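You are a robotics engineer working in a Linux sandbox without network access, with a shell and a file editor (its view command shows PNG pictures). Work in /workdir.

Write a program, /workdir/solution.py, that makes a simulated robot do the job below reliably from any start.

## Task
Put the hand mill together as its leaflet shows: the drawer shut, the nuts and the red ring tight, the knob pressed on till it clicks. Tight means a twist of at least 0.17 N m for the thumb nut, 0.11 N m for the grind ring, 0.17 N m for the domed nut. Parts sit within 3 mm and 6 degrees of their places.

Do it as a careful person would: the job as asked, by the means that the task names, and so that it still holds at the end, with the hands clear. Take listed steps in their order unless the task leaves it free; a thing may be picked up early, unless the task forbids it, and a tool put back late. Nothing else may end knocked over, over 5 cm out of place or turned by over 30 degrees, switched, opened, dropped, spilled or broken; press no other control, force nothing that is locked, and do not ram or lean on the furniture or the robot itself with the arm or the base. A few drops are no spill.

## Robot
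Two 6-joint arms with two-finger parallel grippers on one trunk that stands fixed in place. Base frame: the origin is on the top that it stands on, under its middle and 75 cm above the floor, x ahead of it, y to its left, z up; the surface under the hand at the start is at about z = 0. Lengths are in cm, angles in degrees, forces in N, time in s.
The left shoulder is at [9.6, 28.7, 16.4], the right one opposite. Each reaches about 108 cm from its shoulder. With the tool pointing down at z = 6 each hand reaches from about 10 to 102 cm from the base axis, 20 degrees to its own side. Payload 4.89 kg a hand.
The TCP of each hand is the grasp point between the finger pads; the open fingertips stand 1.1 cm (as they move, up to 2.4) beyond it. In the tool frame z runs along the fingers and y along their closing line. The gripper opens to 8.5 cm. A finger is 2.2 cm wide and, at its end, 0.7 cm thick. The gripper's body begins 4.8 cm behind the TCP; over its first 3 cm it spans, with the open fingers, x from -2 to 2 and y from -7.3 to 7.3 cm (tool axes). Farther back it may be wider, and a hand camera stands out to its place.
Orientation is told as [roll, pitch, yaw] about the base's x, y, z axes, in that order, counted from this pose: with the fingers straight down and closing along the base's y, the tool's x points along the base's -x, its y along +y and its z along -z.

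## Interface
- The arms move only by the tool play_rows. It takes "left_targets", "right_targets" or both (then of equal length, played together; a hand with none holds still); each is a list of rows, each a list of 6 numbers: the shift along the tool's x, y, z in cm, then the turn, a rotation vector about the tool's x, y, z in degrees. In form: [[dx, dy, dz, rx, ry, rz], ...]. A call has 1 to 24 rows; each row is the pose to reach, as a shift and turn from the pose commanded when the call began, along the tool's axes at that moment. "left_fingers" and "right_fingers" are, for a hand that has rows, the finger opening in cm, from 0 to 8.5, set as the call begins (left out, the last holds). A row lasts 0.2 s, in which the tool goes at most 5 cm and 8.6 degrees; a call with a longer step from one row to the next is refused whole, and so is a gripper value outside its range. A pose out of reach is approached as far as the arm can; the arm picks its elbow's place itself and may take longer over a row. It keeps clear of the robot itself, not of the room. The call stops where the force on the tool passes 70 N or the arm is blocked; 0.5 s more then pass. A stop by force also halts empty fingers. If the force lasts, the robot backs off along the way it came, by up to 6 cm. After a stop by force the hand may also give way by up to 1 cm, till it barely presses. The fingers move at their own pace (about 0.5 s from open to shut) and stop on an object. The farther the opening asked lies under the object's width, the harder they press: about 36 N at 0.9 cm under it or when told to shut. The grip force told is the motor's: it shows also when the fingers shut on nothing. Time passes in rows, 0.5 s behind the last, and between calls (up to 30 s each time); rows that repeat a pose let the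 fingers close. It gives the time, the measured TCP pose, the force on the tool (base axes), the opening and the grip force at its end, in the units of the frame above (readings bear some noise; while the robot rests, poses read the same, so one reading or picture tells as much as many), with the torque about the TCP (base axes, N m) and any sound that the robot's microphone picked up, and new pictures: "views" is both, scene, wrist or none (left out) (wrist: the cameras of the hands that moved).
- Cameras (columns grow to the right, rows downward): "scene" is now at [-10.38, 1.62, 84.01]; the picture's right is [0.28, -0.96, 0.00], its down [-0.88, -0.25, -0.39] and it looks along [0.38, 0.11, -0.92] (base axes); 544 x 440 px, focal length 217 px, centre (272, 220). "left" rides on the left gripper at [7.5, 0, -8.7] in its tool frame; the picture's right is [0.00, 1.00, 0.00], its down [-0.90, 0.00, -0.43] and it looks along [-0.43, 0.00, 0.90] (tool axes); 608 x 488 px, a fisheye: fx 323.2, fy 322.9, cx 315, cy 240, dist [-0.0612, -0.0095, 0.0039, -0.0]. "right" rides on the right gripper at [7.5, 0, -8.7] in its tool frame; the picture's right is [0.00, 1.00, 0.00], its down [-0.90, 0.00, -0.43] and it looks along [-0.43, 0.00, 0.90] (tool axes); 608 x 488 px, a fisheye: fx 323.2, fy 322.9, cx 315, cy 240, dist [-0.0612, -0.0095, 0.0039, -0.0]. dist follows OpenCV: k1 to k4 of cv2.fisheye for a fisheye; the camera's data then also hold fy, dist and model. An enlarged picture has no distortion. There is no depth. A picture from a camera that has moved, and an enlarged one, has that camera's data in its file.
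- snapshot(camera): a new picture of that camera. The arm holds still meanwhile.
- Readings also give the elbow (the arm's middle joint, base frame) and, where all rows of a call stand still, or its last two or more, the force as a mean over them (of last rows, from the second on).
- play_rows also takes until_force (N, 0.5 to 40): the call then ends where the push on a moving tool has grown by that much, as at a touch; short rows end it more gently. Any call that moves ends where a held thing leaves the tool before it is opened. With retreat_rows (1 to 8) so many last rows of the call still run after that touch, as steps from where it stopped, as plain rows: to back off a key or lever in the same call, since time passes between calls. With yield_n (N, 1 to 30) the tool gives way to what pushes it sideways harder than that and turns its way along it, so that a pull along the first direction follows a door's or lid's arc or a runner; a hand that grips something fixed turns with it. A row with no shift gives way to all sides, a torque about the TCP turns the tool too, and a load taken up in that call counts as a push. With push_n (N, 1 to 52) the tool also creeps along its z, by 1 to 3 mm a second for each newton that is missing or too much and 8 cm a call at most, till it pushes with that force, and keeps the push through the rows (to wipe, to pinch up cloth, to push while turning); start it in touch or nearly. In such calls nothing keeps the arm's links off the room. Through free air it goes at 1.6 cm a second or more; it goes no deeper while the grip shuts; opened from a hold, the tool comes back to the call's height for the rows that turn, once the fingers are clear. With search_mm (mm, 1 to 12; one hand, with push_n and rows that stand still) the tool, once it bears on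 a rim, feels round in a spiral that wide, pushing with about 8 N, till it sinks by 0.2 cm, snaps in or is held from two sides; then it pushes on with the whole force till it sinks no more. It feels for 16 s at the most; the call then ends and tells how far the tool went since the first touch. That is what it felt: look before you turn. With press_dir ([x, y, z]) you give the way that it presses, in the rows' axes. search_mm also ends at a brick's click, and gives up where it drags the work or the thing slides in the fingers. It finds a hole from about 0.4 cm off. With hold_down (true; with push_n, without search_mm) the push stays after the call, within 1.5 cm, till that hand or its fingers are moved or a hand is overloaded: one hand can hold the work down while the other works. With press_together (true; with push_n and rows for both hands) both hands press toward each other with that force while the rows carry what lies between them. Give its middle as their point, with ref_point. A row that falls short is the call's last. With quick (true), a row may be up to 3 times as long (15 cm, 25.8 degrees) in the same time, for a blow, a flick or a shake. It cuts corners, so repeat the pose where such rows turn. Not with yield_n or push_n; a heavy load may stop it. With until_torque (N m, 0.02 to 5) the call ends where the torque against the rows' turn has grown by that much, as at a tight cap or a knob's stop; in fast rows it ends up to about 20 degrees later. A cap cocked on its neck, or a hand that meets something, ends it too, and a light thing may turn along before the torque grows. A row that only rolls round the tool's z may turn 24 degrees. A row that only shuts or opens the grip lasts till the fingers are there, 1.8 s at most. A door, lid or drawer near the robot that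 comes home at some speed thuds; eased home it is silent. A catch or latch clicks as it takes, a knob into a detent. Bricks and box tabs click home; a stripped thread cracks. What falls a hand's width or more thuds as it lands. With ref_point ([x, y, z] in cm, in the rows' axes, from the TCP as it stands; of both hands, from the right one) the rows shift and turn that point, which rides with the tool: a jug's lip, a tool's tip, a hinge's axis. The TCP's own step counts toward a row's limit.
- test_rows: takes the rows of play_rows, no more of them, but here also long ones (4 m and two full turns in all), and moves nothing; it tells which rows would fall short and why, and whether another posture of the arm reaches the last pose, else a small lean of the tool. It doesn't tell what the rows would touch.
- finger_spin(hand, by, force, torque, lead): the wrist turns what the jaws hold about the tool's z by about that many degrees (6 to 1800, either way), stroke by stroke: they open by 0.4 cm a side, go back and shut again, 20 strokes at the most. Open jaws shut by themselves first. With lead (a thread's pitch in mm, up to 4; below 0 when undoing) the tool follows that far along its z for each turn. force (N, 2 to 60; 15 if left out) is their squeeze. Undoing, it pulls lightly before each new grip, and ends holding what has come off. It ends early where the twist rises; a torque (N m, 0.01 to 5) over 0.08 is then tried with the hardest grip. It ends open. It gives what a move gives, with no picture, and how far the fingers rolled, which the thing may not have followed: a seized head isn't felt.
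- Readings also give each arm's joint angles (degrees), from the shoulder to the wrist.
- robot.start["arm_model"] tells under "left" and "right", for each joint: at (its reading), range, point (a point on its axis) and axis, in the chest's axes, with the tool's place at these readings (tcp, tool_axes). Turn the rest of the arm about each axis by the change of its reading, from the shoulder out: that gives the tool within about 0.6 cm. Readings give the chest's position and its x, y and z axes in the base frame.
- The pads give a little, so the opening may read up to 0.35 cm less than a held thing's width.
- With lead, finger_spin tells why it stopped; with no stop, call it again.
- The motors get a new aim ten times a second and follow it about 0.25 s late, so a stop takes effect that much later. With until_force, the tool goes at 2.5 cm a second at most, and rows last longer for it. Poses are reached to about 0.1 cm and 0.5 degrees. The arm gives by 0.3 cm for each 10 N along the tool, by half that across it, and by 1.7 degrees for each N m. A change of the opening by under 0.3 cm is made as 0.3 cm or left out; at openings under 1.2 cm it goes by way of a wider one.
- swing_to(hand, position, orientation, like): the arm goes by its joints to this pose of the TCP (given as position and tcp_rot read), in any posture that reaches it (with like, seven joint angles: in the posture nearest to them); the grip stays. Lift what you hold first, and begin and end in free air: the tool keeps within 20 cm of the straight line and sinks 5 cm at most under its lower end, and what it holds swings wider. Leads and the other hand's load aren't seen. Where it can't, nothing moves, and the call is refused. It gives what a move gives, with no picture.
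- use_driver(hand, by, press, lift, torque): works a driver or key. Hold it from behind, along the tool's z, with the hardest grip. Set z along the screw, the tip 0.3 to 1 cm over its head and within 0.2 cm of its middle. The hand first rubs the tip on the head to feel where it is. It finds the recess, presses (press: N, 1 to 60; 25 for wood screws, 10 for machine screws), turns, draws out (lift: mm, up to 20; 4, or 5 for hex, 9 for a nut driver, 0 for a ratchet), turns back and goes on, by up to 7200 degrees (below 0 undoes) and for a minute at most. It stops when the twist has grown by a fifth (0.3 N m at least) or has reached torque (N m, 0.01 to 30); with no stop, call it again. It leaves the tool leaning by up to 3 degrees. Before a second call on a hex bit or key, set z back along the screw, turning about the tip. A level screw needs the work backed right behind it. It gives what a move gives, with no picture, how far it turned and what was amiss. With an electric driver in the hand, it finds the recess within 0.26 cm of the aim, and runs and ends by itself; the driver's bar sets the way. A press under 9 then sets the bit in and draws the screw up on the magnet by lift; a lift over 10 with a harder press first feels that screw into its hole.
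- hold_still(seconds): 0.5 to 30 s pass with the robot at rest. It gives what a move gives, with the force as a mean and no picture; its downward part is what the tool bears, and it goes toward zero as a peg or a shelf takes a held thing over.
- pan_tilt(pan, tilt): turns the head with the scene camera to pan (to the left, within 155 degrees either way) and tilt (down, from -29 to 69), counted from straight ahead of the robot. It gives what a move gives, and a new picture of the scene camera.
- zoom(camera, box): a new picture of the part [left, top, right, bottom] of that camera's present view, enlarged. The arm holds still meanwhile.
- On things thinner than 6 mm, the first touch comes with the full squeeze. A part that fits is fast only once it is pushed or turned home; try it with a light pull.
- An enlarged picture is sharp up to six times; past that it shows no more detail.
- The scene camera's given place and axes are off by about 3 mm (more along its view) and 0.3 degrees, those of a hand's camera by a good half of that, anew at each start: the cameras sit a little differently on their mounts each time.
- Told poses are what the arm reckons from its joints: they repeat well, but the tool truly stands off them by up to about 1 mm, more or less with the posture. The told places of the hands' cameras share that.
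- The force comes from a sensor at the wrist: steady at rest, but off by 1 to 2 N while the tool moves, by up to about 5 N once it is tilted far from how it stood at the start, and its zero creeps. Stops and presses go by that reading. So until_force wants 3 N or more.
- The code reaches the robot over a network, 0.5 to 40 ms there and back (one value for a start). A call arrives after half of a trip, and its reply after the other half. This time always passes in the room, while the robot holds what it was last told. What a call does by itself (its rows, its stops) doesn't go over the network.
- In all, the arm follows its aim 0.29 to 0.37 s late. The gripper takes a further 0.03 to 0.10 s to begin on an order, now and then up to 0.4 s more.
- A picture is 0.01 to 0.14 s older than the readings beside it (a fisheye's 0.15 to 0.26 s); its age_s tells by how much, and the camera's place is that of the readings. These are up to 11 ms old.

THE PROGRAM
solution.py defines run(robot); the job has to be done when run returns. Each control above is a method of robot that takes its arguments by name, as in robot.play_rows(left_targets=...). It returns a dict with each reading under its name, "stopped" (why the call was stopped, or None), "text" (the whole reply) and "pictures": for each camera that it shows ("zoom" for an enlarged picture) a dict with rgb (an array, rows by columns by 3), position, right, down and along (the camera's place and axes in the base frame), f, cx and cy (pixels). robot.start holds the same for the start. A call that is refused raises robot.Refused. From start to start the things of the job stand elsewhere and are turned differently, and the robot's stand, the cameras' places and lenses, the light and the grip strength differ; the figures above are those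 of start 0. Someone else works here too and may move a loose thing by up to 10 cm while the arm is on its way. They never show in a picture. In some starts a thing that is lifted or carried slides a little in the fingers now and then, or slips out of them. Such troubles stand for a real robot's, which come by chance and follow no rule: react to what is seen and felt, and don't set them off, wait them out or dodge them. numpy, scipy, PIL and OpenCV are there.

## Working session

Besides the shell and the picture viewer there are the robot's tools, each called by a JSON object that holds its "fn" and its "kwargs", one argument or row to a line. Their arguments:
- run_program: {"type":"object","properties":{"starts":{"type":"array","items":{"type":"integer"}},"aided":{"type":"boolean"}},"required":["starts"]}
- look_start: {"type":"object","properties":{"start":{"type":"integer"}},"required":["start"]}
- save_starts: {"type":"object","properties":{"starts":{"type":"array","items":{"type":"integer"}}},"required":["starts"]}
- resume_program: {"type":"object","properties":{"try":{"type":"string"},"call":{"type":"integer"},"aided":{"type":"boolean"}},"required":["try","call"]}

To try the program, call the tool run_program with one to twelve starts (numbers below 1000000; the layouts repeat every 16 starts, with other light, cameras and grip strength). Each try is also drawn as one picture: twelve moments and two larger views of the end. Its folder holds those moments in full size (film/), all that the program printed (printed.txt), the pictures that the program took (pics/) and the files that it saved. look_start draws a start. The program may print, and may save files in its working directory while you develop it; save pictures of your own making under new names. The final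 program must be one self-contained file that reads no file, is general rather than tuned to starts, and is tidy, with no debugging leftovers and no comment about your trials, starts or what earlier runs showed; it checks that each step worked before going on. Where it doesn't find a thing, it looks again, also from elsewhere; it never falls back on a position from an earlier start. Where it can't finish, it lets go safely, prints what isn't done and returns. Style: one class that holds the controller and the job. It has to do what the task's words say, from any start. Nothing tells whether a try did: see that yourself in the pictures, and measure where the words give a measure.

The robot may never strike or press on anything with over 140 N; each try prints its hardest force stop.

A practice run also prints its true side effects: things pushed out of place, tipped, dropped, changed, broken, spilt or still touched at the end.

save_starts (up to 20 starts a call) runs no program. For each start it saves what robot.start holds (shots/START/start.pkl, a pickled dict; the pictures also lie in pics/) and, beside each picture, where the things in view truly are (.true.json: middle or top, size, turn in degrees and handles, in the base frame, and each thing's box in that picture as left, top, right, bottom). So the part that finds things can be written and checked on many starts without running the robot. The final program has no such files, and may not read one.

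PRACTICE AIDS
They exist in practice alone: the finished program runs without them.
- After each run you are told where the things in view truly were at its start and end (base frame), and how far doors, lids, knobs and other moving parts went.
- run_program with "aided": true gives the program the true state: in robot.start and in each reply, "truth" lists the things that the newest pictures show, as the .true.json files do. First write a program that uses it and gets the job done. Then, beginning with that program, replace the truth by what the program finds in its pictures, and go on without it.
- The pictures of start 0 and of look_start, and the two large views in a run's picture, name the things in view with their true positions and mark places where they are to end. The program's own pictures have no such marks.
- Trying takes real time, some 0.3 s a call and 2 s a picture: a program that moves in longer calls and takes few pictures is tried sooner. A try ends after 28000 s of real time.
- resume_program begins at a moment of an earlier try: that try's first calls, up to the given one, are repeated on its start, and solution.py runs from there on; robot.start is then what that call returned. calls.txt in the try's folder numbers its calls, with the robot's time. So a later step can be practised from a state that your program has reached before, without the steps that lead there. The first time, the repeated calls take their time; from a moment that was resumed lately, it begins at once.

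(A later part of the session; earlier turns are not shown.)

{"fn": "run_program", "kwargs": {
  "starts": [88,87,94,85,91,95,92,83,84,90,89,82],
  "aided": true
}}

```text
start 88: the program ran to its end; ended at 2020 s after 773 calls; force stops 0; side effects: none; picture: runs/044_start88/film.png
truly, at the start (base frame, cm): mill case middle [35.4, 8.8, 6.9], turned 70.0 degrees; grounds drawer middle [19.3, 28.0, 1.9], turned 148.0 degrees; mill spindle middle [40.4, -22.7, 6.8], turned -94.0 degrees; cone burr middle [44.4, -25.8, 1.5], turned -144.0 degrees; ring burr middle [38.8, 29.1, 0.9], turned -43.0 degrees; bean hopper middle [32.3, 38.6, 2.1], turned 91.0 degrees; bearing bridge middle [33.9, 47.9, 0.9], turned 179.0 degrees; mill spring middle [17.6, -4.5, 0.6], turned -144.0 degrees; spring collar middle [47.8, -1.8, 0.4], turned 101.0 degrees; mill crank middle [19.5, 4.2, 1.1], turned 135.0 degrees; thumb nut middle [30.3, -28.6, 0.7], turned -158.0 degrees; thumb nut middle [47.8, 8.8, 0.7], turned 82.0 degrees; grind ring middle [45.6, 24.3, 0.7], turned -3.0 degrees; domed nut middle [30.4, -16.4, 2.3], turned 61.0 degrees; crank knob middle [25.4, -17.9, 1.5], turned 43.0 degrees; hand mill leaflet middle [64.3, 6.8, 13.3], turned -90.0 degrees
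truly, at the end (base frame, cm): mill case middle [33.4, 9.7, 6.9], turned 115.0 degrees; grounds drawer middle [35.9, 26.1, 3.1], turned 30.0 degrees; mill spindle middle [40.4, -22.7, 6.8], turned -94.0 degrees; cone burr middle [44.4, -25.8, 1.5], turned -144.0 degrees; ring burr middle [38.8, 29.1, 0.9], turned -42.0 degrees; bean hopper middle [32.3, 38.6, 2.1], turned 91.0 degrees; bearing bridge middle [33.9, 47.9, 0.9], turned 179.0 degrees; mill spring middle [17.6, -4.5, 0.6], turned -144.0 degrees; spring collar middle [47.8, -1.8, 0.4], turned 101.0 degrees; mill crank middle [19.5, 4.2, 1.1], turned 135.0 degrees; thumb nut middle [30.3, -28.6, 0.7], turned -158.0 degrees; thumb nut middle [47.8, 8.8, 0.7], turned 82.0 degrees; grind ring middle [45.6, 24.3, 0.7], turned -3.0 degrees; domed nut middle [30.4, -16.4, 2.3], turned 61.0 degrees; crank knob middle [25.4, -17.9, 1.5], turned 43.0 degrees
truly, parts that move: pizza box lid flap turns from 90 (shut) to 0 (open) degrees: 0 at the start, 0 to 0 on the way, 0 at the end
trying again: the right hand did not arrive: stopped in row 7 (right hand): the held thing left the tool; the
trying again: the drawer is nowhere to be seen
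trying again: the drawer is nowhere to be seen
trying again: the drawer is nowhere to be seen
trying again: the drawer is nowhere to be seen
trying again: the drawer is nowhere to be seen
trying again: the drawer is nowhere to be seen
Stopped because the drawer is nowhere to be seen. Not done: put the drawer in; shut the drawer; put the spindl

start 87: the program ran to its end; ended at 1564 s after 676 calls; force stops 0; side effects: none; picture: runs/044_start87/film.png
truly, at the start (base frame, cm): mill case middle [26.9, 24.4, 6.9], turned 122.0 degrees; grounds drawer middle [44.4, 23.6, 1.9], turned -113.0 degrees; mill spindle middle [40.3, -19.5, 6.8], turned -90.0 degrees; cone burr middle [49.9, -15.4, 0.9], turned 40.0 degrees; ring burr middle [48.9, -1.5, 0.9], turned 115.0 degrees; bean hopper middle [33.7, 41.6, 2.1], turned 101.0 degrees; bearing bridge middle [49.3, 44.2, 0.9], turned 113.0 degrees; mill spring middle [12.7, -1.7, 0.6], turned 179.0 degrees; spring collar middle [48.6, -21.9, 0.4], turned -164.0 degrees; mill crank middle [20.0, -6.7, 1.1], turned -16.0 degrees; thumb nut middle [30.9, 0.4, 0.7], turned 103.0 degrees; thumb nut middle [42.9, 14.3, 0.7], turned 12.0 degrees; grind ring middle [33.5, 9.2, 0.7], turned 1.0 degrees; domed nut middle [20.1, 6.7, 0.9], turned -148.0 degrees; crank knob middle [29.4, -25.3, 1.5], turned 73.0 degrees; hand mill leaflet middle [64.2, 13.0, 13.3], turned -90.0 degrees
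truly, at the end (base frame, cm): mill case middle [26.8, 24.1, 6.9], turned 121.0 degrees; grounds drawer middle [27.8, 24.7, 2.9], turned 121.0 degrees; mill spindle middle [26.8, 24.1, 11.8], turned 120.0 degrees; cone burr middle [26.8, 24.1, 7.5], turned -174.0 degrees; ring burr middle [26.7, 24.1, 7.5], turned 124.0 degrees; bean hopper middle [26.7, 24.2, 9.7], turned 67.0 degrees; bearing bridge middle [26.8, 24.0, 12.7], turned 121.0 degrees; mill spring middle [26.8, 24.0, 14.7], turned -68.0 degrees; spring collar middle [26.8, 24.1, 15.7], turned -106.0 degrees; mill crank middle [24.9, 27.3, 17.2], turned 120.0 degrees; thumb nut middle [24.0, 28.6, 13.3], turned 138.0 degrees; thumb nut middle [29.5, 19.6, 13.3], turned 6.0 degrees; grind ring middle [26.8, 24.0, 13.4], turned -30.0 degrees; domed nut middle [26.7, 24.1, 17.9], turned 33.0 degrees; crank knob middle [22.9, 30.6, 18.4], turned -102.0 degrees
truly, parts that move: pizza box lid flap turns from 90 (shut) to 0 (open) degrees: 0 at the start, 0 to 0 on the way, 0 at the end
trying again: the first nut was met too early
The hand mill is put together.

start 94: the program ran to its end; ended at 1639 s after 716 calls; force stops 0; side effects: none; picture: runs/044_start94/film.png
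truly, at the start (base frame, cm): mill case middle [38.6, 22.3, 6.9], turned -174.0 degrees; grounds drawer middle [21.9, 17.6, 1.9], turned -56.0 degrees; mill spindle middle [40.3, -14.5, 6.8], turned -90.0 degrees; cone burr middle [39.6, -5.9, 2.3], turned 29.0 degrees; ring burr middle [24.1, 36.1, 0.9], turned 147.0 degrees; bean hopper middle [26.5, 45.1, 2.1], turned 175.0 degrees; bearing bridge middle [50.6, 49.9, 0.9], turned 64.0 degrees; mill spring middle [53.9, -11.6, 0.6], turned -70.0 degrees; spring collar middle [48.4, 4.1, 0.4], turned 132.0 degrees; mill crank middle [24.9, -16.1, 1.1], turned 111.0 degrees; thumb nut middle [41.8, 5.7, 1.1], turned 0.0 degrees; thumb nut middle [32.3, -19.8, 0.7], turned -60.0 degrees; grind ring middle [19.9, -4.2, 0.7], turned -19.0 degrees; domed nut middle [21.9, -6.7, 0.9], turned 142.0 degrees; crank knob middle [45.4, -20.8, 1.5], turned -40.0 degrees; hand mill leaflet middle [63.2, 21.0, 13.3], turned -89.0 degrees
truly, at the end (base frame, cm): mill case middle [38.8, 21.8, 6.9], turned -179.0 degrees; grounds drawer middle [38.8, 23.0, 2.9], turned -179.0 degrees; mill spindle middle [38.8, 21.8, 11.8], turned -89.0 degrees; cone burr middle [38.8, 21.7, 7.5], turned 142.0 degrees; ring burr middle [38.8, 21.8, 7.5], turned 74.0 degrees; bean hopper middle [38.8, 21.8, 9.7], turned 164.0 degrees; bearing bridge middle [38.9, 21.8, 12.7], turned 1.0 degrees; mill spring middle [38.9, 21.8, 14.7], turned -10.0 degrees; spring collar middle [38.8, 21.7, 15.7], turned 151.0 degrees; mill crank middle [35.1, 21.7, 17.2], turned -179.0 degrees; thumb nut middle [44.1, 21.8, 13.3], turned 53.0 degrees; thumb nut middle [33.5, 21.7, 13.3], turned -8.0 degrees; grind ring middle [38.9, 21.8, 13.4], turned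 72.0 degrees; domed nut middle [38.8, 21.8, 17.9], turned 28.0 degrees; crank knob middle [31.2, 21.7, 18.3], turned 38.0 degrees; hand mill leaflet middle [63.2, 21.0, 13.3], turned -89.0 degrees
truly, parts that move: pizza box lid flap turns from 90 (shut) to 0 (open) degrees: 0 at the start, 0 to 0 on the way, 0 at the end
trying again: the mill is not where it was
trying again: the spring was missed
The hand mill is put together.

start 85: the program ran to its end; ended at 1700 s after 745 calls; force stops 0; side effects: none; picture: runs/044_start85/film.png
truly, at the start (base frame, cm): mill case middle [35.1, 12.7, 6.9], turned 23.0 degrees; grounds drawer middle [6.9, 21.2, 1.9], turned -166.0 degrees; mill spindle middle [40.3, -19.5, 6.8], turned -90.0 degrees; cone burr middle [32.1, 28.5, 0.9], turned -162.0 degrees; ring burr middle [48.8, 17.1, 0.9], turned 29.0 degrees; bean hopper middle [42.6, 43.1, 2.1], turned 85.0 degrees; bearing bridge middle [41.7, 32.0, 0.9], turned 162.0 degrees; spring collar middle [46.7, -2.7, 0.4], turned -52.0 degrees; mill crank middle [36.5, -29.3, 1.1], turned 176.0 degrees; thumb nut middle [21.3, 11.4, 0.7], turned 6.0 degrees; thumb nut middle [37.3, -9.1, 2.1], turned -175.0 degrees; grind ring middle [48.5, 2.5, 0.7], turned 177.0 degrees; domed nut middle [33.4, -24.6, 0.9], turned -23.0 degrees; crank knob middle [47.9, -10.3, 1.5], turned 123.0 degrees; hand mill leaflet middle [64.2, 13.0, 13.3], turned -90.0 degrees; mill parts board middle [34.8, -11.5, 1.1], turned -90.0 degrees
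truly, at the end (base frame, cm): mill case middle [38.1, 9.7, 6.9], turned 168.0 degrees; grounds drawer middle [38.5, 10.8, 2.9], turned 168.0 degrees; mill spindle middle [38.2, 9.7, 11.8], turned -101.0 degrees; cone burr middle [38.1, 9.7, 7.5], turned 90.0 degrees; ring burr middle [38.1, 9.7, 7.5], turned -44.0 degrees; bean hopper middle [38.0, 9.7, 9.7], turned 77.0 degrees; bearing bridge middle [38.2, 9.6, 12.7], turned 168.0 degrees; mill spring middle [38.2, 9.6, 14.7], turned -167.0 degrees; spring collar middle [38.2, 9.7, 15.7], turned -46.0 degrees; mill crank middle [34.5, 10.5, 17.3], turned 168.0 degrees; thumb nut middle [33.0, 10.8, 13.3], turned -31.0 degrees; thumb nut middle [43.3, 8.6, 13.3], turned -172.0 degrees; grind ring middle [38.2, 9.6, 13.4], turned 171.0 degrees; domed nut middle [38.1, 9.7, 17.9], turned 54.0 degrees; crank knob middle [30.8, 11.2, 18.4], turned 110.0 degrees
truly, parts that move: pizza box lid flap turns from 90 (shut) to 0 (open) degrees: 0 at the start, 0 to 0 on the way, 0 at the end
trying again: the crank did not come up
The hand mill is put together.

start 91: the program ran to its end; ended at 1624 s after 719 calls; force stops 0; side effects: none; picture: runs/044_start91/film.png
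truly, at the start (base frame, cm): mill case middle [14.4, 8.7, 6.9], turned 12.0 degrees; grounds drawer middle [-0.4, 14.5, 1.9], turned -175.0 degrees; mill spindle middle [30.3, -19.5, 6.8], turned -90.0 degrees; cone burr middle [26.1, 3.4, 0.9], turned -115.0 degrees; ring burr middle [30.1, 23.6, 0.9], turned 4.0 degrees; bean hopper middle [29.8, 13.8, 2.1], turned -119.0 degrees; bearing bridge middle [28.8, 33.7, 0.9], turned -22.0 degrees; mill spring middle [24.1, -29.5, 0.6], turned -132.0 degrees; spring collar middle [17.6, -11.2, 1.8], turned -64.0 degrees; mill crank middle [11.0, -13.2, 1.1], turned -107.0 degrees; thumb nut middle [42.0, -0.4, 0.7], turned 99.0 degrees; thumb nut middle [25.6, -17.8, 2.1], turned 8.0 degrees; grind ring middle [38.5, -11.7, 0.7], turned 27.0 degrees; domed nut middle [11.1, -4.2, 0.9], turned -149.0 degrees; crank knob middle [32.0, -25.5, 1.5], turned -156.0 degrees; hand mill leaflet middle [54.4, 9.4, 13.3], turned -90.0 degrees
truly, at the end (base frame, cm): mill case middle [36.4, 9.7, 6.9], turned -98.0 degrees; grounds drawer middle [35.2, 9.8, 2.9], turned -98.0 degrees; mill spindle middle [36.4, 9.7, 11.8], turned -10.0 degrees; cone burr middle [36.4, 9.7, 7.5], turned -66.0 degrees; ring burr middle [36.5, 9.8, 7.5], turned -13.0 degrees; bean hopper middle [36.5, 9.7, 9.7], turned -178.0 degrees; bearing bridge middle [36.4, 9.7, 12.7], turned 82.0 degrees; mill spring middle [36.4, 9.7, 14.7], turned -99.0 degrees; spring collar middle [36.4, 9.7, 15.7], turned -22.0 degrees; mill crank middle [35.9, 6.0, 17.2], turned -99.0 degrees; thumb nut middle [35.7, 4.5, 13.3], turned 141.0 degrees; thumb nut middle [37.1, 15.0, 13.3], turned 25.0 degrees; grind ring middle [36.4, 9.7, 13.4], turned 51.0 degrees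; domed nut middle [36.4, 9.6, 17.9], turned -60.0 degrees; crank knob middle [35.2, 2.1, 18.3], turned -87.0 degrees; hand mill leaflet middle [54.4, 9.4, 13.3], turned -90.0 degrees
truly, parts that move: pizza box lid flap turns from 90 (shut) to 0 (open) degrees: 0 at the start, 0 to 0 on the way, 0 at the end
trying again: the right hand did not arrive: stopped in row 15 (right hand): the held thing left the tool; the
trying again: the right hand did not arrive: stopped in row 6 (right hand): the held thing left the tool; the
trying again: the first nut did not come up
The hand mill is put together.

start 95: the program ran to its end; ended at 1540 s after 677 calls; force stops 0; side effects: none; picture: runs/044_start95/film.png
truly, at the start (base frame, cm): mill case middle [36.8, 10.1, 6.9], turned 138.0 degrees; grounds drawer middle [23.2, 32.2, 1.9], turned 26.0 degrees; mill spindle middle [38.7, -21.1, 6.8], turned -90.0 degrees; cone burr middle [50.2, -7.1, 0.9], turned -29.0 degrees; ring burr middle [22.1, 44.6, 0.9], turned -66.0 degrees; bean hopper middle [21.0, 5.1, 2.1], turned -63.0 degrees; bearing bridge middle [57.7, 38.5, 0.9], turned -178.0 degrees; mill spring middle [26.3, -22.9, 2.0], turned -135.0 degrees; spring collar middle [51.2, -18.9, 0.4], turned 88.0 degrees; mill crank middle [21.2, -14.0, 1.1], turned -55.0 degrees; thumb nut middle [46.0, -1.9, 0.7], turned -15.0 degrees; thumb nut middle [49.1, 12.4, 0.7], turned -109.0 degrees; grind ring middle [22.6, -5.4, 0.7], turned 31.0 degrees; domed nut middle [37.1, -15.0, 2.3], turned 127.0 degrees; crank knob middle [32.8, -23.2, 2.9], turned 70.0 degrees; hand mill leaflet middle [64.2, 13.0, 13.3], turned -90.0 degrees
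truly, at the end (base frame, cm): mill case middle [36.7, 9.8, 6.9], turned 132.0 degrees; grounds drawer middle [37.6, 10.6, 2.9], turned 132.0 degrees; mill spindle middle [36.7, 9.8, 11.8], turned -48.0 degrees; cone burr middle [36.6, 9.8, 7.5], turned 77.0 degrees; ring burr middle [36.7, 9.9, 7.5], turned -16.0 degrees; bean hopper middle [36.7, 9.9, 9.7], turned -143.0 degrees; bearing bridge middle [36.7, 9.8, 12.7], turned 132.0 degrees; mill spring middle [36.7, 9.8, 14.7], turned -105.0 degrees; spring collar middle [36.7, 9.9, 15.7], turned 105.0 degrees; mill crank middle [34.1, 12.6, 17.2], turned 133.0 degrees; thumb nut middle [40.2, 5.9, 13.3], turned -81.0 degrees; thumb nut middle [33.1, 13.7, 13.3], turned -161.0 degrees; grind ring middle [36.7, 9.8, 13.4], turned 60.0 degrees; domed nut middle [36.6, 9.9, 17.9], turned 91.0 degrees; crank knob middle [31.5, 15.4, 18.3], turned 45.0 degrees; hand mill leaflet middle [64.2, 13.0, 13.3], turned -90.0 degrees
truly, parts that move: pizza box lid flap turns from 90 (shut) to 0 (open) degrees: 0 at the start, 0 to 0 on the way, 0 at the end
trying again: the dome has slipped
trying again: the knob is not where it was
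The hand mill is put together.

start 92: the program ran to its end; ended at 1427 s after 655 calls; force stops 0; side effects: none; picture: runs/044_start92/film.png
truly, at the start (base frame, cm): mill case middle [21.1, 30.3, 6.9], turned 144.0 degrees; grounds drawer middle [26.0, 51.2, 1.9], turned 108.0 degrees; mill spindle middle [40.3, 0.5, 6.8], turned -90.0 degrees; cone burr middle [48.0, 41.1, 0.9], turned 31.0 degrees; ring burr middle [46.6, 53.1, 0.9], turned -75.0 degrees; bean hopper middle [11.1, 61.5, 2.1], turned -113.0 degrees; bearing bridge middle [39.9, 61.2, 0.9], turned 174.0 degrees; mill spring middle [38.9, 25.6, 0.6], turned -156.0 degrees; spring collar middle [41.9, 39.8, 0.4], turned -175.0 degrees; mill crank middle [47.7, 21.9, 1.1], turned -71.0 degrees; thumb nut middle [32.0, 14.6, 2.1], turned 31.0 degrees; thumb nut middle [21.0, 1.3, 0.7], turned -41.0 degrees; grind ring middle [45.4, -3.8, 0.7], turned -21.0 degrees; domed nut middle [31.7, -3.3, 1.1], turned 169.0 degrees; crank knob middle [24.9, -4.2, 1.5], turned -83.0 degrees; mill parts board middle [34.8, 8.5, 1.1], turned -90.0 degrees
truly, at the end (base frame, cm): mill case middle [32.8, 28.0, 6.9], turned 171.0 degrees; grounds drawer middle [33.1, 29.2, 2.9], turned 171.0 degrees; mill spindle middle [32.8, 28.0, 11.8], turned -99.0 degrees; cone burr middle [32.8, 28.0, 7.5], turned -84.0 degrees; ring burr middle [32.8, 28.0, 7.5], turned -139.0 degrees; bean hopper middle [32.7, 28.0, 9.7], turned -143.0 degrees; bearing bridge middle [32.9, 28.0, 12.7], turned 171.0 degrees; mill spring middle [32.9, 28.0, 14.7], turned -155.0 degrees; spring collar middle [32.9, 28.0, 15.7], turned 165.0 degrees; mill crank middle [29.2, 28.6, 17.2], turned 172.0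 degrees; thumb nut middle [38.1, 27.2, 13.3], turned 22.0 degrees; thumb nut middle [27.6, 28.8, 13.3], turned -43.0 degrees; grind ring middle [32.9, 28.0, 13.4], turned 25.0 degrees; domed nut middle [32.8, 28.1, 17.9], turned -78.0 degrees; crank knob middle [25.4, 29.1, 18.3], turned -49.0 degrees; hand mill leaflet middle [64.1, 33.9, 13.3], turned -90.0 degrees
truly, parts that move: pizza box lid flap turns from 90 (shut) to 0 (open) degrees: 0 at the start, 0 to 0 on the way, 0 at the end
The hand mill is put together.

start 83: the program ran to its end; ended at 1459 s after 636 calls; force stops 0; side effects: none; picture: runs/044_start83/film.png
truly, at the start (base frame, cm): mill case middle [39.4, 17.4, 6.9], turned 149.0 degrees; grounds drawer middle [18.6, 25.0, 1.9], turned 123.0 degrees; mill spindle middle [37.3, -23.8, 6.8], turned -92.0 degrees; cone burr middle [20.7, 7.8, 0.9], turned 108.0 degrees; ring burr middle [36.9, 42.8, 0.9], turned -115.0 degrees; bean hopper middle [27.6, 43.2, 2.1], turned -159.0 degrees; bearing bridge middle [49.2, 40.4, 0.9], turned 93.0 degrees; mill spring middle [21.5, 15.3, 0.6], turned 159.0 degrees; spring collar middle [21.4, -11.4, 0.4], turned 167.0 degrees; mill crank middle [48.8, -4.8, 1.1], turned 48.0 degrees; thumb nut middle [25.8, -27.6, 0.7], turned -168.0 degrees; thumb nut middle [22.8, -0.9, 0.7], turned 7.0 degrees; grind ring middle [32.2, -10.4, 2.1], turned -176.0 degrees; domed nut middle [39.8, -18.6, 2.3], turned -167.0 degrees; crank knob middle [30.1, 4.6, 1.5], turned -160.0 degrees; hand mill leaflet middle [64.1, 19.9, 13.3], turned -89.0 degrees
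truly, at the end (base frame, cm): mill case middle [39.0, 17.4, 6.9], turned 144.0 degrees; grounds drawer middle [39.8, 18.3, 2.9], turned 144.0 degrees; mill spindle middle [39.0, 17.4, 11.8], turned -125.0 degrees; cone burr middle [39.0, 17.3, 7.5], turned 48.0 degrees; ring burr middle [39.0, 17.4, 7.5], turned -52.0 degrees; bean hopper middle [39.0, 17.5, 9.7], turned -152.0 degrees; bearing bridge middle [39.0, 17.3, 12.7], turned -36.0 degrees; mill spring middle [39.0, 17.3, 14.7], turned 130.0 degrees; spring collar middle [39.0, 17.4, 15.7], turned 137.0 degrees; mill crank middle [36.0, 19.6, 17.2], turned 144.0 degrees; thumb nut middle [34.7, 20.5, 13.3], turned -129.0 degrees; thumb nut middle [43.3, 14.2, 13.3], turned -22.0 degrees; grind ring middle [39.0, 17.3, 13.4], turned -148.0 degrees; domed nut middle [39.0, 17.4, 17.9], turned 177.0 degrees; crank knob middle [32.8, 21.8, 18.3], turned 161.0 degrees
truly, parts that move: pizza box lid flap turns from 90 (shut) to 0 (open) degrees: 0 at the start, 0 to 0 on the way, 0 at the end
trying again: the bridge is not where it was
The hand mill is put together.

start 84: the program ran to its end; ended at 1499 s after 695 calls; force stops 0; side effects: none; picture: runs/044_start84/film.png
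truly, at the start (base frame, cm): mill case middle [44.3, 16.2, 6.9], turned -72.0 degrees; grounds drawer middle [23.8, 20.6, 1.9], turned 132.0 degrees; mill spindle middle [40.3, -14.5, 6.8], turned -90.0 degrees; cone burr middle [31.4, 5.8, 0.9], turned 167.0 degrees; ring burr middle [41.1, 29.0, 0.9], turned 159.0 degrees; bean hopper middle [30.5, 34.8, 2.1], turned 6.0 degrees; bearing bridge middle [41.2, 48.6, 0.9], turned -99.0 degrees; mill spring middle [50.1, 3.2, 0.6], turned -138.0 degrees; spring collar middle [22.1, -12.5, 0.4], turned 97.0 degrees; mill crank middle [45.9, -21.8, 1.1], turned -145.0 degrees; thumb nut middle [23.8, 5.0, 0.7], turned 103.0 degrees; thumb nut middle [46.3, -9.9, 0.7], turned 38.0 degrees; grind ring middle [19.6, -1.5, 0.7], turned -110.0 degrees; domed nut middle [38.5, 0.6, 2.3], turned -47.0 degrees; crank knob middle [23.2, -0.8, 1.3], turned 160.0 degrees; pizza box lid flap middle [38.5, 63.5, 0.2], turned to 0.0 degrees (shut 90.0, open 0.0)
truly, at the end (base frame, cm): mill case middle [44.3, 16.3, 6.9], turned -74.0 degrees; grounds drawer middle [43.1, 15.9, 2.9], turned -74.0 degrees; mill spindle middle [44.3, 16.3, 11.8], turned 15.0 degrees; cone burr middle [44.3, 16.2, 7.5], turned -60.0 degrees; ring burr middle [44.3, 16.3, 7.5], turned 140.0 degrees; bean hopper middle [44.4, 16.2, 9.7], turned -33.0 degrees; bearing bridge middle [44.3, 16.3, 12.7], turned 106.0 degrees; mill spring middle [44.2, 16.3, 14.7], turned -160.0 degrees; spring collar middle [44.3, 16.3, 15.7], turned 142.0 degrees; mill crank middle [45.3, 12.7, 17.2], turned -75.0 degrees; thumb nut middle [45.7, 11.2, 13.3], turned 44.0 degrees; thumb nut middle [42.9, 21.4, 13.3], turned 28.0 degrees; grind ring middle [44.3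, 16.3, 13.4], turned -153.0 degrees; domed nut middle [44.3, 16.3, 17.9], turned 23.0 degrees; crank knob middle [46.3, 9.0, 18.3], turned -96.0 degrees; dispenser tap leaflet middle [64.2, -45.0, 13.3], turned -90.0 degrees
truly, parts that move: pizza box lid flap turns from 90 (shut) to 0 (open) degrees: 0 at the start, 0 to 0 on the way, 0 at the end
trying again: the hopper is not where it was
The hand mill is put together.

start 90: the program ran to its end; ended at 1605 s after 684 calls; force stops 0; side effects: none; picture: runs/044_start90/film.png
truly, at the start (base frame, cm): mill case middle [37.8, 11.3, 6.9], turned -168.0 degrees; grounds drawer middle [20.0, 23.9, 1.9], turned -77.0 degrees; mill spindle middle [38.7, -21.9, 6.8], turned -95.0 degrees; cone burr middle [44.1, -9.4, 1.6], turned -146.0 degrees; ring burr middle [31.2, 46.1, 0.9], turned 126.0 degrees; bean hopper middle [21.5, 38.8, 2.1], turned 74.0 degrees; bearing bridge middle [40.4, 33.2, 0.9], turned -22.0 degrees; mill spring middle [39.3, -3.8, 2.0], turned -108.0 degrees; spring collar middle [15.0, -5.9, 0.4], turned -108.0 degrees; mill crank middle [19.8, 4.8, 1.1], turned -4.0 degrees; thumb nut middle [19.2, 9.9, 0.7], turned 176.0 degrees; thumb nut middle [46.1, -15.2, 0.7], turned -151.0 degrees; grind ring middle [50.9, 21.9, 0.7], turned -157.0 degrees; domed nut middle [51.0, -3.3, 0.9], turned 124.0 degrees; crank knob middle [21.7, -21.3, 1.3], turned -148.0 degrees; hand mill leaflet middle [64.2, 13.0, 13.3], turned -90.0 degrees
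truly, at the end (base frame, cm): mill case middle [38.0, 11.3, 6.9], turned -170.0 degrees; grounds drawer middle [37.8, 12.5, 2.9], turned -169.0 degrees; mill spindle middle [38.0, 11.3, 11.8], turned -79.0 degrees; cone burr middle [38.0, 11.3, 7.5], turned 34.0 degrees; ring burr middle [37.9, 11.3, 7.5], turned 59.0 degrees; bean hopper middle [38.0, 11.2, 9.7], turned 83.0 degrees; bearing bridge middle [38.1, 11.3, 12.7], turned 11.0 degrees; mill spring middle [38.1, 11.3, 14.7], turned -102.0 degrees; spring collar middle [38.0, 11.3, 15.7], turned -80.0 degrees; mill crank middle [34.4, 10.7, 17.2], turned -170.0 degrees; thumb nut middle [43.2, 12.2, 13.3], turned 136.0 degrees; thumb nut middle [32.8, 10.3, 13.3], turned -128.0 degrees; grind ring middle [38.1, 11.3, 13.4], turned -170.0 degrees; domed nut middle [38.0, 11.3, 17.9], turned 87.0 degrees; crank knob middle [30.6, 10.0, 18.3], turned 46.0 degrees
truly, parts that move: pizza box lid flap turns from 90 (shut) to 0 (open) degrees: 0 at the start, 0 to 0 on the way, 0 at the end
trying again: the left hand has no clear way
trying again: the cone was missed
The hand mill is put together.

start 89: the program ran to its end; ended at 1621 s after 676 calls; force stops 0; side effects: none; picture: runs/044_start89/film.png
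truly, at the start (base frame, cm): mill case middle [31.6, 11.0, 6.9], turned -93.0 degrees; grounds drawer middle [26.6, 26.5, 1.9], turned -76.0 degrees; mill spindle middle [29.9, -19.9, 6.8], turned -78.0 degrees; cone burr middle [25.0, -5.8, 2.3], turned 72.0 degrees; ring burr middle [43.0, 16.1, 0.9], turned 87.0 degrees; bean hopper middle [46.2, 30.5, 2.1], turned -116.0 degrees; bearing bridge middle [24.4, 40.5, 0.9], turned -104.0 degrees; mill spring middle [39.4, -3.7, 0.6], turned 166.0 degrees; spring collar middle [45.2, 5.2, 0.4], turned 154.0 degrees; mill crank middle [20.8, 14.3, 1.1], turned -88.0 degrees; thumb nut middle [42.9, -24.9, 0.7], turned 103.0 degrees; thumb nut middle [17.8, -26.5, 0.7], turned 94.0 degrees; grind ring middle [50.2, 20.3, 0.7], turned -16.0 degrees; domed nut middle [45.3, -19.6, 0.9], turned -55.0 degrees; crank knob middle [15.4, -16.6, 2.9], turned -34.0 degrees; pizza box lid flap middle [38.5, 58.5, 0.2], turned to 0.0 degrees (shut 90.0, open 0.0)
truly, at the end (base frame, cm): mill case middle [32.0, 10.8, 6.9], turned -95.0 degrees; grounds drawer middle [30.8, 10.8, 2.9], turned -95.0 degrees; mill spindle middle [32.0, 10.7, 11.8], turned -95.0 degrees; cone burr middle [32.0, 10.8, 7.5], turned 52.0 degrees; ring burr middle [32.0, 10.7, 7.5], turned 180.0 degrees; bean hopper middle [32.0, 10.7, 9.7], turned -180.0 degrees; bearing bridge middle [32.1, 10.8, 12.7], turned 85.0 degrees; mill spring middle [32.0, 10.7, 14.7], turned -177.0 degrees; spring collar middle [32.0, 10.7, 15.7], turned 166.0 degrees; mill crank middle [31.7, 7.0, 17.2], turned -95.0 degrees; thumb nut middle [31.6, 5.5, 13.3], turned 120.0 degrees; thumb nut middle [32.4, 16.0, 13.3], turned -116.0 degrees; grind ring middle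 [32.1, 10.8, 13.4], turned -34.0 degrees; domed nut middle [32.0, 10.7, 17.9], turned -46.0 degrees; crank knob middle [31.4, 3.1, 18.3], turned -44.0 degrees
truly, parts that move: pizza box lid flap turns from 90 (shut) to 0 (open) degrees: 0 at the start, 0 to 0 on the way, 0 at the end
trying again: the burr was missed
The hand mill is put together.

start 82: the program ran to its end; ended at 1356 s after 599 calls; force stops 0; side effects: none; picture: runs/044_start82/film.png
truly, at the start (base frame, cm): mill case middle [26.7, 14.5, 6.9], turned 97.0 degrees; grounds drawer middle [42.7, 14.1, 1.9], turned 103.0 degrees; mill spindle middle [42.8, -14.8, 6.8], turned -93.0 degrees; cone burr middle [40.3, 31.6, 0.9], turned 156.0 degrees; ring burr middle [39.5, 42.2, 0.9], turned -154.0 degrees; bean hopper middle [22.4, 48.8, 2.1], turned 51.0 degrees; bearing bridge middle [32.0, 33.2, 0.9], turned -89.0 degrees; mill spring middle [21.6, -2.0, 0.6], turned 30.0 degrees; spring collar middle [23.9, -23.0, 0.4], turned -23.0 degrees; mill crank middle [38.1, -24.8, 1.1], turned 45.0 degrees; thumb nut middle [50.9, -3.1, 0.7], turned -159.0 degrees; thumb nut middle [45.4, -21.0, 0.7], turned 7.0 degrees; grind ring middle [21.1, 26.7, 0.7], turned -76.0 degrees; domed nut middle [19.1, 2.4, 0.9], turned 80.0 degrees; crank knob middle [36.8, -3.2, 2.9], turned 59.0 degrees; mill parts board middle [37.6, -6.6, 1.1], turned -93.0 degrees
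truly, at the end (base frame, cm): mill case middle [26.8, 14.6, 6.9], turned 94.0 degrees; grounds drawer middle [28.1, 14.7, 2.9], turned 95.0 degrees; mill spindle middle [26.8, 14.6, 11.8], turned 3.0 degrees; cone burr middle [26.8, 14.6, 7.5], turned -107.0 degrees; ring burr middle [26.8, 14.6, 7.5], turned -149.0 degrees; bean hopper middle [26.9, 14.6, 9.7], turned -4.0 degrees; bearing bridge middle [26.8, 14.6, 12.7], turned -86.0 degrees; mill spring middle [26.8, 14.6, 14.7], turned 30.0 degrees; spring collar middle [26.8, 14.6, 15.7], turned -2.0 degrees; mill crank middle [26.6, 18.3, 17.2], turned 93.0 degrees; thumb nut middle [26.4, 19.9, 13.3], turned -155.0 degrees; thumb nut middle [27.1, 9.3, 13.3], turned 50.0 degrees; grind ring middle [26.8, 14.6, 13.4], turned -37.0 degrees; domed nut middle [26.8, 14.7, 17.9], turned 118.0 degrees; crank knob middle [26.3, 22.2, 18.3], turned 122.0 degrees; dispenser tap leaflet middle [64.2, -45.0, 13.3], turned -90.0 degrees
truly, parts that move: pizza box lid flap turns from 90 (shut) to 0 (open) degrees: 0 at the start, 0 to 0 on the way, 0 at the end
The hand mill is put together.
```

```bash
cd /workdir; cp -r src /tmp/src_044; cat dev/why.sh; grep -n "trying again" runs/044_start88/log.txt | head -3; sed -n "$(( $(grep -n 'trying again' runs/044_start88/log.txt | head -1 | cut -d: -f1) - 10 )),+22p" runs/044_start88/log.txt | cut -c1-260
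```

```text
#!/bin/bash
# dev/why.sh RUN BEFORE [MAX] [AFTER]: context of the troubles
f=$(ls -d /workdir/runs/$1*)/log.txt
grep -v "stroke\| press \| tip \| candidates " $f | sed -E 's/ +/ /g; s/true err //; s/; the commanded pose.*//; s/play_rows stopped in //; s/\[ /[/g; s/ \]/]/g; s/ [0-9]+s\/[0-9]+ / /; s/stopped in row ([0-9]+) \([a-z]+ hand\): the force on the tool changed by as much as was asked/touch\1/' | grep -B ${2:-5} -A ${4:-0} -m ${3:-20} "^trying" | cut -c1-${5:-200}
57:trying again: the right hand did not arrive: stopped in row 7 (right hand): the held thing left the tool; the commanded pose is now the measured one
74:trying again: the drawer is nowhere to be seen
92:trying again: the drawer is nowhere to be seen
#122 345s/771 shift case left 0 [33.55 3.81 11.49 y160.0 t180.0] [35.60 4.91 11.41 y-155.0 t180.0]
#125 384s/783 last look case [35.41 8.70 0.07 y70.3 t0.1] share 0.65 moved [ 0.05 -0.08 -0.01] [-0.08  0.    0.34] | true err [-0.01  0.09 -0.03] yaw 70 tilt 0
#130 392s/787 in hand case [35.38 8.52 6.48 y70.2 t1.3] share 0.45 moved [ 0.   -0.13  0.09] [ 0.79 -0.15  0.27] | true err [-0.    0.03 -0.04] yaw 70 tilt 1
#133 398s/791 lowered case 0.12 [35.67, 4.93, 11.53] [0.8, -0.1, 25.3] F [0.5, -0.2, -5.4] T [-0.23, -0.06, 0.0] o 1.19 31.9
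#137 402s/794 mill case [33.46 9.71 0.04 y114.9 t0.0] share 0.72 moved [ 0.07 -0.04 -0.08] [-0.12  0.22 -0.11] | true err [-0.06  0.09 -0.  ] yaw 115 tilt 0
#137 402s/794 STEP 3 put the drawer in
#137 402s/825 plan drawer right lean 30 [24.33 27.87 5.22 y-121.9 t149.9] [43.22 9.47 6.34 y-155.1 t150.0]
#141 420s/831 last look drawer [18.75 27.25 0.04 y148.0 t0.1] share 0.80 moved [-0.03  0.12  0.02] [-0.01  0.05 -0.12] | true err [ 0.07 -0.01 -0.03] yaw 148 tilt 0
#146 427s/835 in hand drawer [18.77 27.24 3.99 y147.9 t0.4] share 0.69 moved [ 0.05 -0.01  0.07] [0.29 0.22 0.15] | true err [ 0.05 -0.01  0.02] yaw 148 tilt 0
  STOP 147 play_rows stopped in row 7 (right hand): the held thing left the tool; the commanded pose is now the measured one
trying again: the right hand did not arrive: stopped in row 7 (right hand): the held thing left the tool; the commanded pose is now the measured one
#154 443s/842 candidates drawer [35.46 26.33 -0.00 y27.4 t0.0] 0.42 [32.39 34.90 -0.00 y21.8 t0.0] 0.11
#159 454s/850 judge drawer 2 l [35.29 26.71 -0.00 y30.4 t0.0] score 0.42 lead 0.00 colour 0.29 | true err [0.16 0.17 1.21] yaw 30 tilt 17
#164 464s/860 judge drawer 2 l [32.18 34.98 0.00 y-163.6 t0.0] score 0.02 lead 0.89 colour 0.01 | true err [ 3.98 -9.74  1.21] yaw 30 tilt 17
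#167 476s/868 candidates drawer [35.57 27.53 -0.00 y118.7 t0.0] 0.28 [31.61 35.05 0.00 y-159.7 t0.0] 0.11
#172 487s/878 judge drawer 2 r [35.25 26.74 -0.02 y30.1 t0.0] score 0.38 lead 0.03 colour 0.15 | true err [0.2  0.13 1.23] yaw 30 tilt 17
#176 496s/890 judge drawer 2 r [33.01 38.07 0.00 y15.3 t0.0] score 0.02 lead 0.30 colour 0.00 | true err [  2.65 -11.1    1.21] yaw 30 tilt 17
#194 549s/926 candidates drawer [35.65 26.95 0.00 y118.8 t0.0] 0.29 [31.06 -20.43 1.40 y83.6 t0.0] 0.13 [31.38 -10.77 1.40 y-1.8 t0.0] 0.13 [39.64 -21.30 1.40 y92.9 t0.0] 0.11
#199 564s/935 judge drawer 2 l [35.31 26.70 -0.02 y30.1 t0.0] score 0.44 lead 0.06 colour 0.34 | true err [0.14 0.18 1.23] yaw 30 tilt 17
#203 576s/945 judge drawer 2 l [31.16 -20.29 1.41 y86.3 t0.0] score -0.04 lead 9.89 colour 0.20 | true err [ 3.84 46.45 -0.2 ] yaw 30 tilt 17
#207 583s/951 judge drawer 2 l [32.19 -9.68 1.40 y-93.7 t0.0] score -0.09 lead 14.72 colour 0.04 | true err [ 4.61 35.72 -0.19] yaw 30 tilt 17
#214 603s/961 judge drawer 2 r [39.51 -20.70 1.41 y176.3 t0.0] score 0.08 lead 0.29 colour 0.11 | true err [-3.67 45.9  -0.2 ] yaw 30 tilt 17
#229 640s/986 candidates drawer [35.37 27.03 -0.01 y-155.4 t0.0] 0.30 [40.74 -8.71 1.40 y-3.7 t0.0] 0.09 [37.80 19.95 -0.00 y13.1 t0.0] 0.09 [38.02 -18.05 1.40 y114.0 t0.0] 0.09
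```

View /workdir/runs/044_start88/film.png

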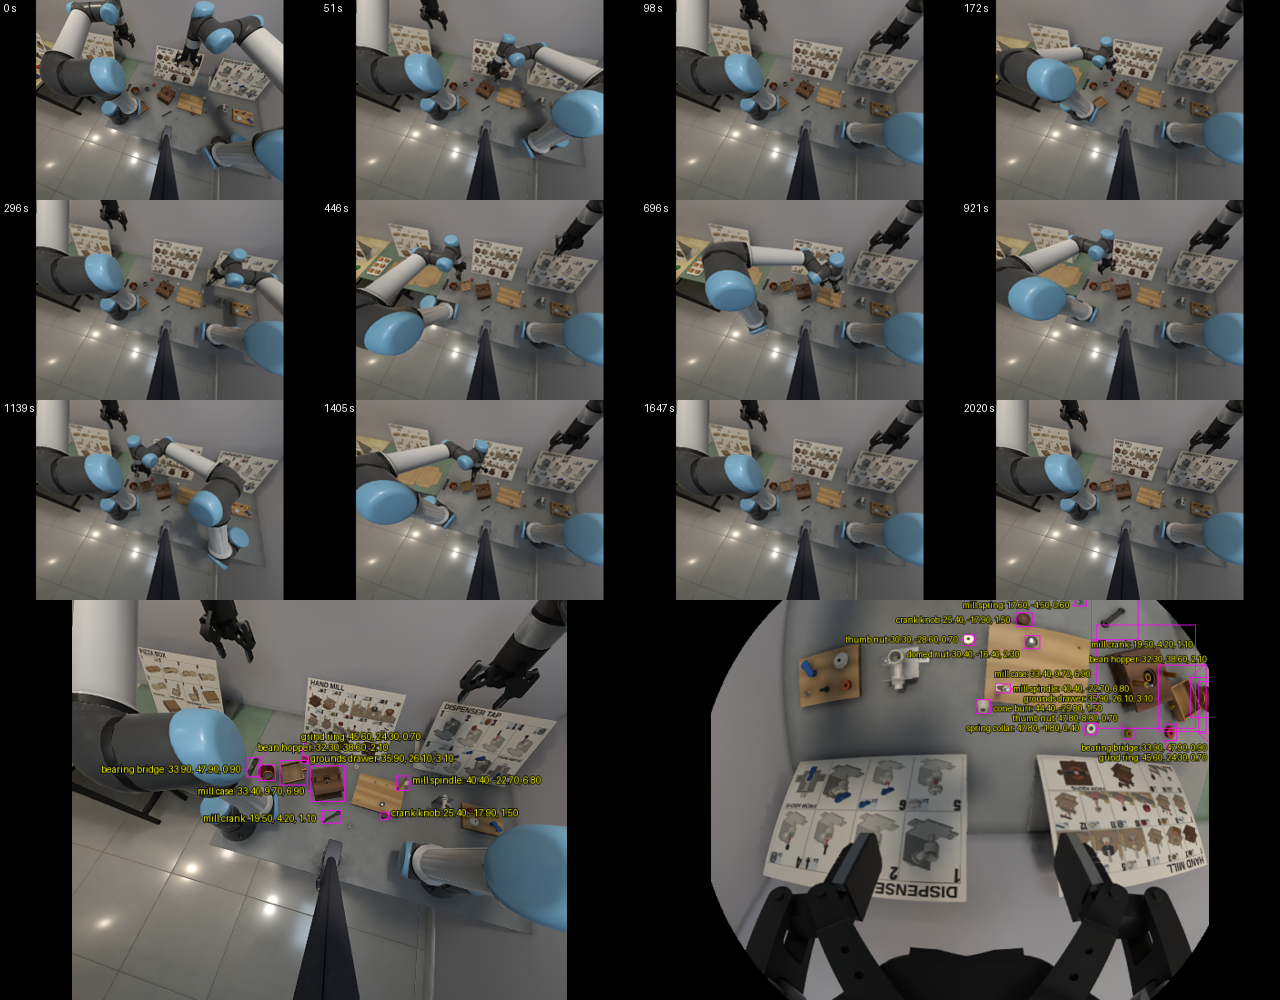

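```bash
cd /workdir && for s in 87 94 85 91; do echo "=== $s"; dev/why.sh 044_start$s 4 5 3 190; done
```

```text
=== 87
#262 lowered bridge 0.08 [26.65, 24.19, 14.53] [0.1, 0.0, -58.0] F [-1.3, -0.2, 0.9] T [0.0, -0.13, -0.01] o 2.4 38.2
#264 STEP 10 screw the first nut tight
#264 plan first nut right lean 0 cost 1.25 [30.95 0.40 3.34 y-89.1 t180.0] [23.87 28.69 16.56 y-132.8 t180.0]
#267 last look first nut [30.84 0.29 0.01 y-14.1 t0.0] share 0.33 moved [-0.11 -0.11 -0.] [0. -0. -0.] | [0.06 0.11 -0.01] yaw 103 tilt 0
trying again: the first nut was met too early
#280 judge first nut 2 r [30.87 0.34 -0.00 y-144.3 t0.0] score 0.92 lead 0.47 colour 0.27 | [0.03 0.06 0.] yaw 103 tilt 0
#280 plan first nut left lean 15 cost 0.925 [30.86 0.39 2.81 y95.7 t165.0] [23.82 28.72 16.04 y152.2 t165.0]
#283 last look first nut [30.98 0.43 -0.00 y-144.3 t0.0] share 0.59 moved [0.11 0.1 0.] [-0. -0. 0.] | [-0.08 -0.03 0.] yaw 103 tilt 0
=== 94
#136 drawer in [32.86, 35.7, 5.94] [0.1, 0.2, -84.2] F [-0.1, -0.6, -0.7] T [0.11, 0.02, 0.02] o 0.4 32.4 touch5
#137 mill case [39.03 23.70 0.00 y179.0 t0.0] share 0.37 moved [0.41 1.63 -0.] [0. 0. -6.57] | [-0.43 -1.4 0.04] yaw -174 tilt 0
#138 drawer in [33.39, 34.86, 6.06] [0.0, 0.5, -85.6] F [-0.3, 0.0, -0.2] T [0.03, -0.01, 0.02] o 0.4 32.5 touch5
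#139 mill case [38.89 23.34 -0.00 y178.3 t0.0] share 0.22 moved [-0.14 -0.36 -0.] [-0. -0. -0.67] | [-0.19 -1.24 0.04] yaw -176 tilt 0
trying again: the mill is not where it was
#147 lowered drawer -0.02 [22.88, 12.93, 4.82] [0.4, -0.1, 33.7] F [0.2, -0.3, 0.8] T [0.06, -0.02, 0.03] o 0.4 32.3
#161 judge drawer 2 l [22.76 18.12 -0.05 y-56.2 t0.0] score 1.00 lead 0.29 colour 0.28 | [-0.01 -0.12 0.06] yaw -56 tilt 0
#161 plan drawer right lean 0 [22.84 12.97 4.80 y-146.2 t180.0] [34.39 29.52 5.96 y92.3 t180.0]
--
#475 tight ring 2.9681214858165927 0.18
#476 STEP 13 put the spring on
#476 plan spring right lean 0 cost 0.8500000000000001 [53.93 -11.71 2.66 y-165.1 t180.0] [38.69 21.89 16.77 y-131.1 t180.0]
#479 last look spring [53.97 -11.70 0.00 y164.9 t0.0] share 0.49 moved [0.04 0.01 -0.] [0. 0. -0.] | [-0.07 0.1 -0.] yaw -70 tilt 0
trying again: the spring was missed
#492 judge spring 2 r [48.09 -15.98 -0.00 y-1.5 t0.0] score 1.24 lead 0.34 colour 0.44 | [0.11 0.08 0.] yaw -43 tilt 0
#492 plan spring right lean 0 cost 0.8500000000000001 [48.09 -15.98 2.65 y133.5 t180.0] [38.69 21.89 16.77 y168.9 t180.0]
#494 last look spring [48.18 -15.99 -0.00 y-1.5 t0.0] share 0.59 moved [0.09 -0.01 -0.] [-0. 0. -0.] | [0.02 0.09 0.] yaw -43 tilt 0
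=== 85
#576 judge crank 2 l [21.91 -13.57 0.02 y-179.9 t0.0] score 1.11 lead 0.48 colour 0.39 | [0.14 -0.03 -0.02] yaw -180 tilt 0
#576 plan crank left lean 0 cost 1.1 [19.31 -13.57 2.73 y0.1 t180.0] [35.82 8.21 19.03 y33.0 t180.0]
#578 last look crank [21.93 -13.56 0.03 y-179.9 t0.1] share 0.78 moved [0.02 0. 0.01] [-0. 0.05 -0.02] | [0.12 -0.03 -0.04] yaw -180 tilt 0
 STOP 582 row 6 (left hand): the held thing left the tool
trying again: the crank did not come up
#587 crank yaw 45
#589 mill case [37.98 9.55 0.03 y168.1 t0.0] share 0.86 moved [-0.02 -0.07 0.01] [0. -0. 0.08] | [0.12 0.15 0.01] yaw 168 tilt 0
#593 square [38.05, 9.59, 18.95] [0.1, -0.1, -57.0] F [3.0, 0.2, 1.0] T [0.06, -0.07, 0.03] o 0.68 23.5
=== 91
#178 shift case right 0 [9.22 7.61 11.43 y-77.6 t179.9] [33.04 17.93 11.41 y177.4 t180.0]
#181 last look case [14.39 8.74 0.01 y12.3 t0.1] share 0.72 moved [-0. -0.02 -0.] [-0.04 0.06 -0.05] | [0. -0.04 0.03] yaw 12 tilt 0
#186 in hand case [14.39 8.68 6.50 y12.4 t0.6] share 0.50 moved [0.12 0.09 0.05] [-0.65 -0.05 -0.04] | [-0.06 -0.07 -0.06] yaw 12 tilt 0
 STOP 187 row 15 (right hand): the held thing left the tool
trying again: the right hand did not arrive: stopped in row 15 (right hand): the held thing left the tool
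#195 spot [24.82 14.79 0.00 y-65.0 t0.0] [] ['drawer', 'dome']
#195 spot [35.80 9.63 0.00 y-95.0 t0.0] [('case', True)] []
#195 shift case right 0 [22.58 19.59 11.41 y-155.0 t180.0] [36.26 14.91 11.41 y175.0 t180.0]
--
#309 plan bridge right lean 0 cost 1.1 [28.83 33.83 2.68 y158.3 t180.0] [36.47 9.65 14.48 y-94.9 t180.0]
#313 last look bridge [28.80 33.73 0.01 y158.1 t0.0] share 0.83 moved [-0.03 -0.1 0.] [0.01 0.02 -0.14] | [-0. -0.03 -0.01] yaw -22 tilt 0
#318 in hand bridge [28.86 33.87 6.58 y-21.6 t0.3] share 0.89 moved [0.03 -0.02 -0.] [-0. -0.1 -0.01] | [-0.06 -0.06 -0.08] yaw -22 tilt 0
 STOP 319 row 6 (right hand): the held thing left the tool
trying again: the right hand did not arrive: stopped in row 6 (right hand): the held thing left the tool
#329 judge bridge 2 r [26.91 31.20 0.03 y176.9 t0.0] score 1.19 lead 0.76 colour 0.62 | [-0.01 -0.1 -0.03] yaw -3 tilt 0
#329 plan bridge right lean 0 cost 1.1 [26.91 31.20 2.69 y176.9 t180.0] [36.47 9.65 14.48 y-94.9 t180.0]
#331 last look bridge [26.92 31.17 0.03 y177.0 t0.1] share 0.78 moved [0.01 -0.03 0.] [0. 0.01 0.08] | [-0.03 -0.07 -0.03] yaw -3 tilt 0
--
#353 STEP 10 screw the first nut tight
#353 plan first nut right lean 0 cost 0.65 [42.00 -0.34 2.73 y-91.1 t180.0] [36.00 4.49 15.95 y-95.0 t180.0]
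#355 last look first nut [42.03 -0.26 0.00 y148.9 t0.0] share 0.41 moved [0.04 0.09 0.] [0. 0. 0.] | [-0.03 -0.14 -0.] yaw 99 tilt 0
 STOP 359 row 8 (right hand): the held thing left the tool
trying again: the first nut did not come up
#371 judge first nut 2 r [41.75 -0.31 -0.00 y-163.3 t0.0] score 0.90 lead 0.56 colour 0.30 | [-0.05 -0.09 0.] yaw 101 tilt 0
#371 plan first nut left lean 0 cost 0.65 [41.75 -0.31 2.72 y76.7 t180.0] [36.00 4.49 15.95 y145.0 t180.0]
#375 last look first nut [41.71 -0.38 -0.00 y-163.3 t0.0] share 0.61 moved [-0.04 -0.07 0.] [0. 0. 0.] | [-0.01 -0.02 0.] yaw 101 tilt 0
```

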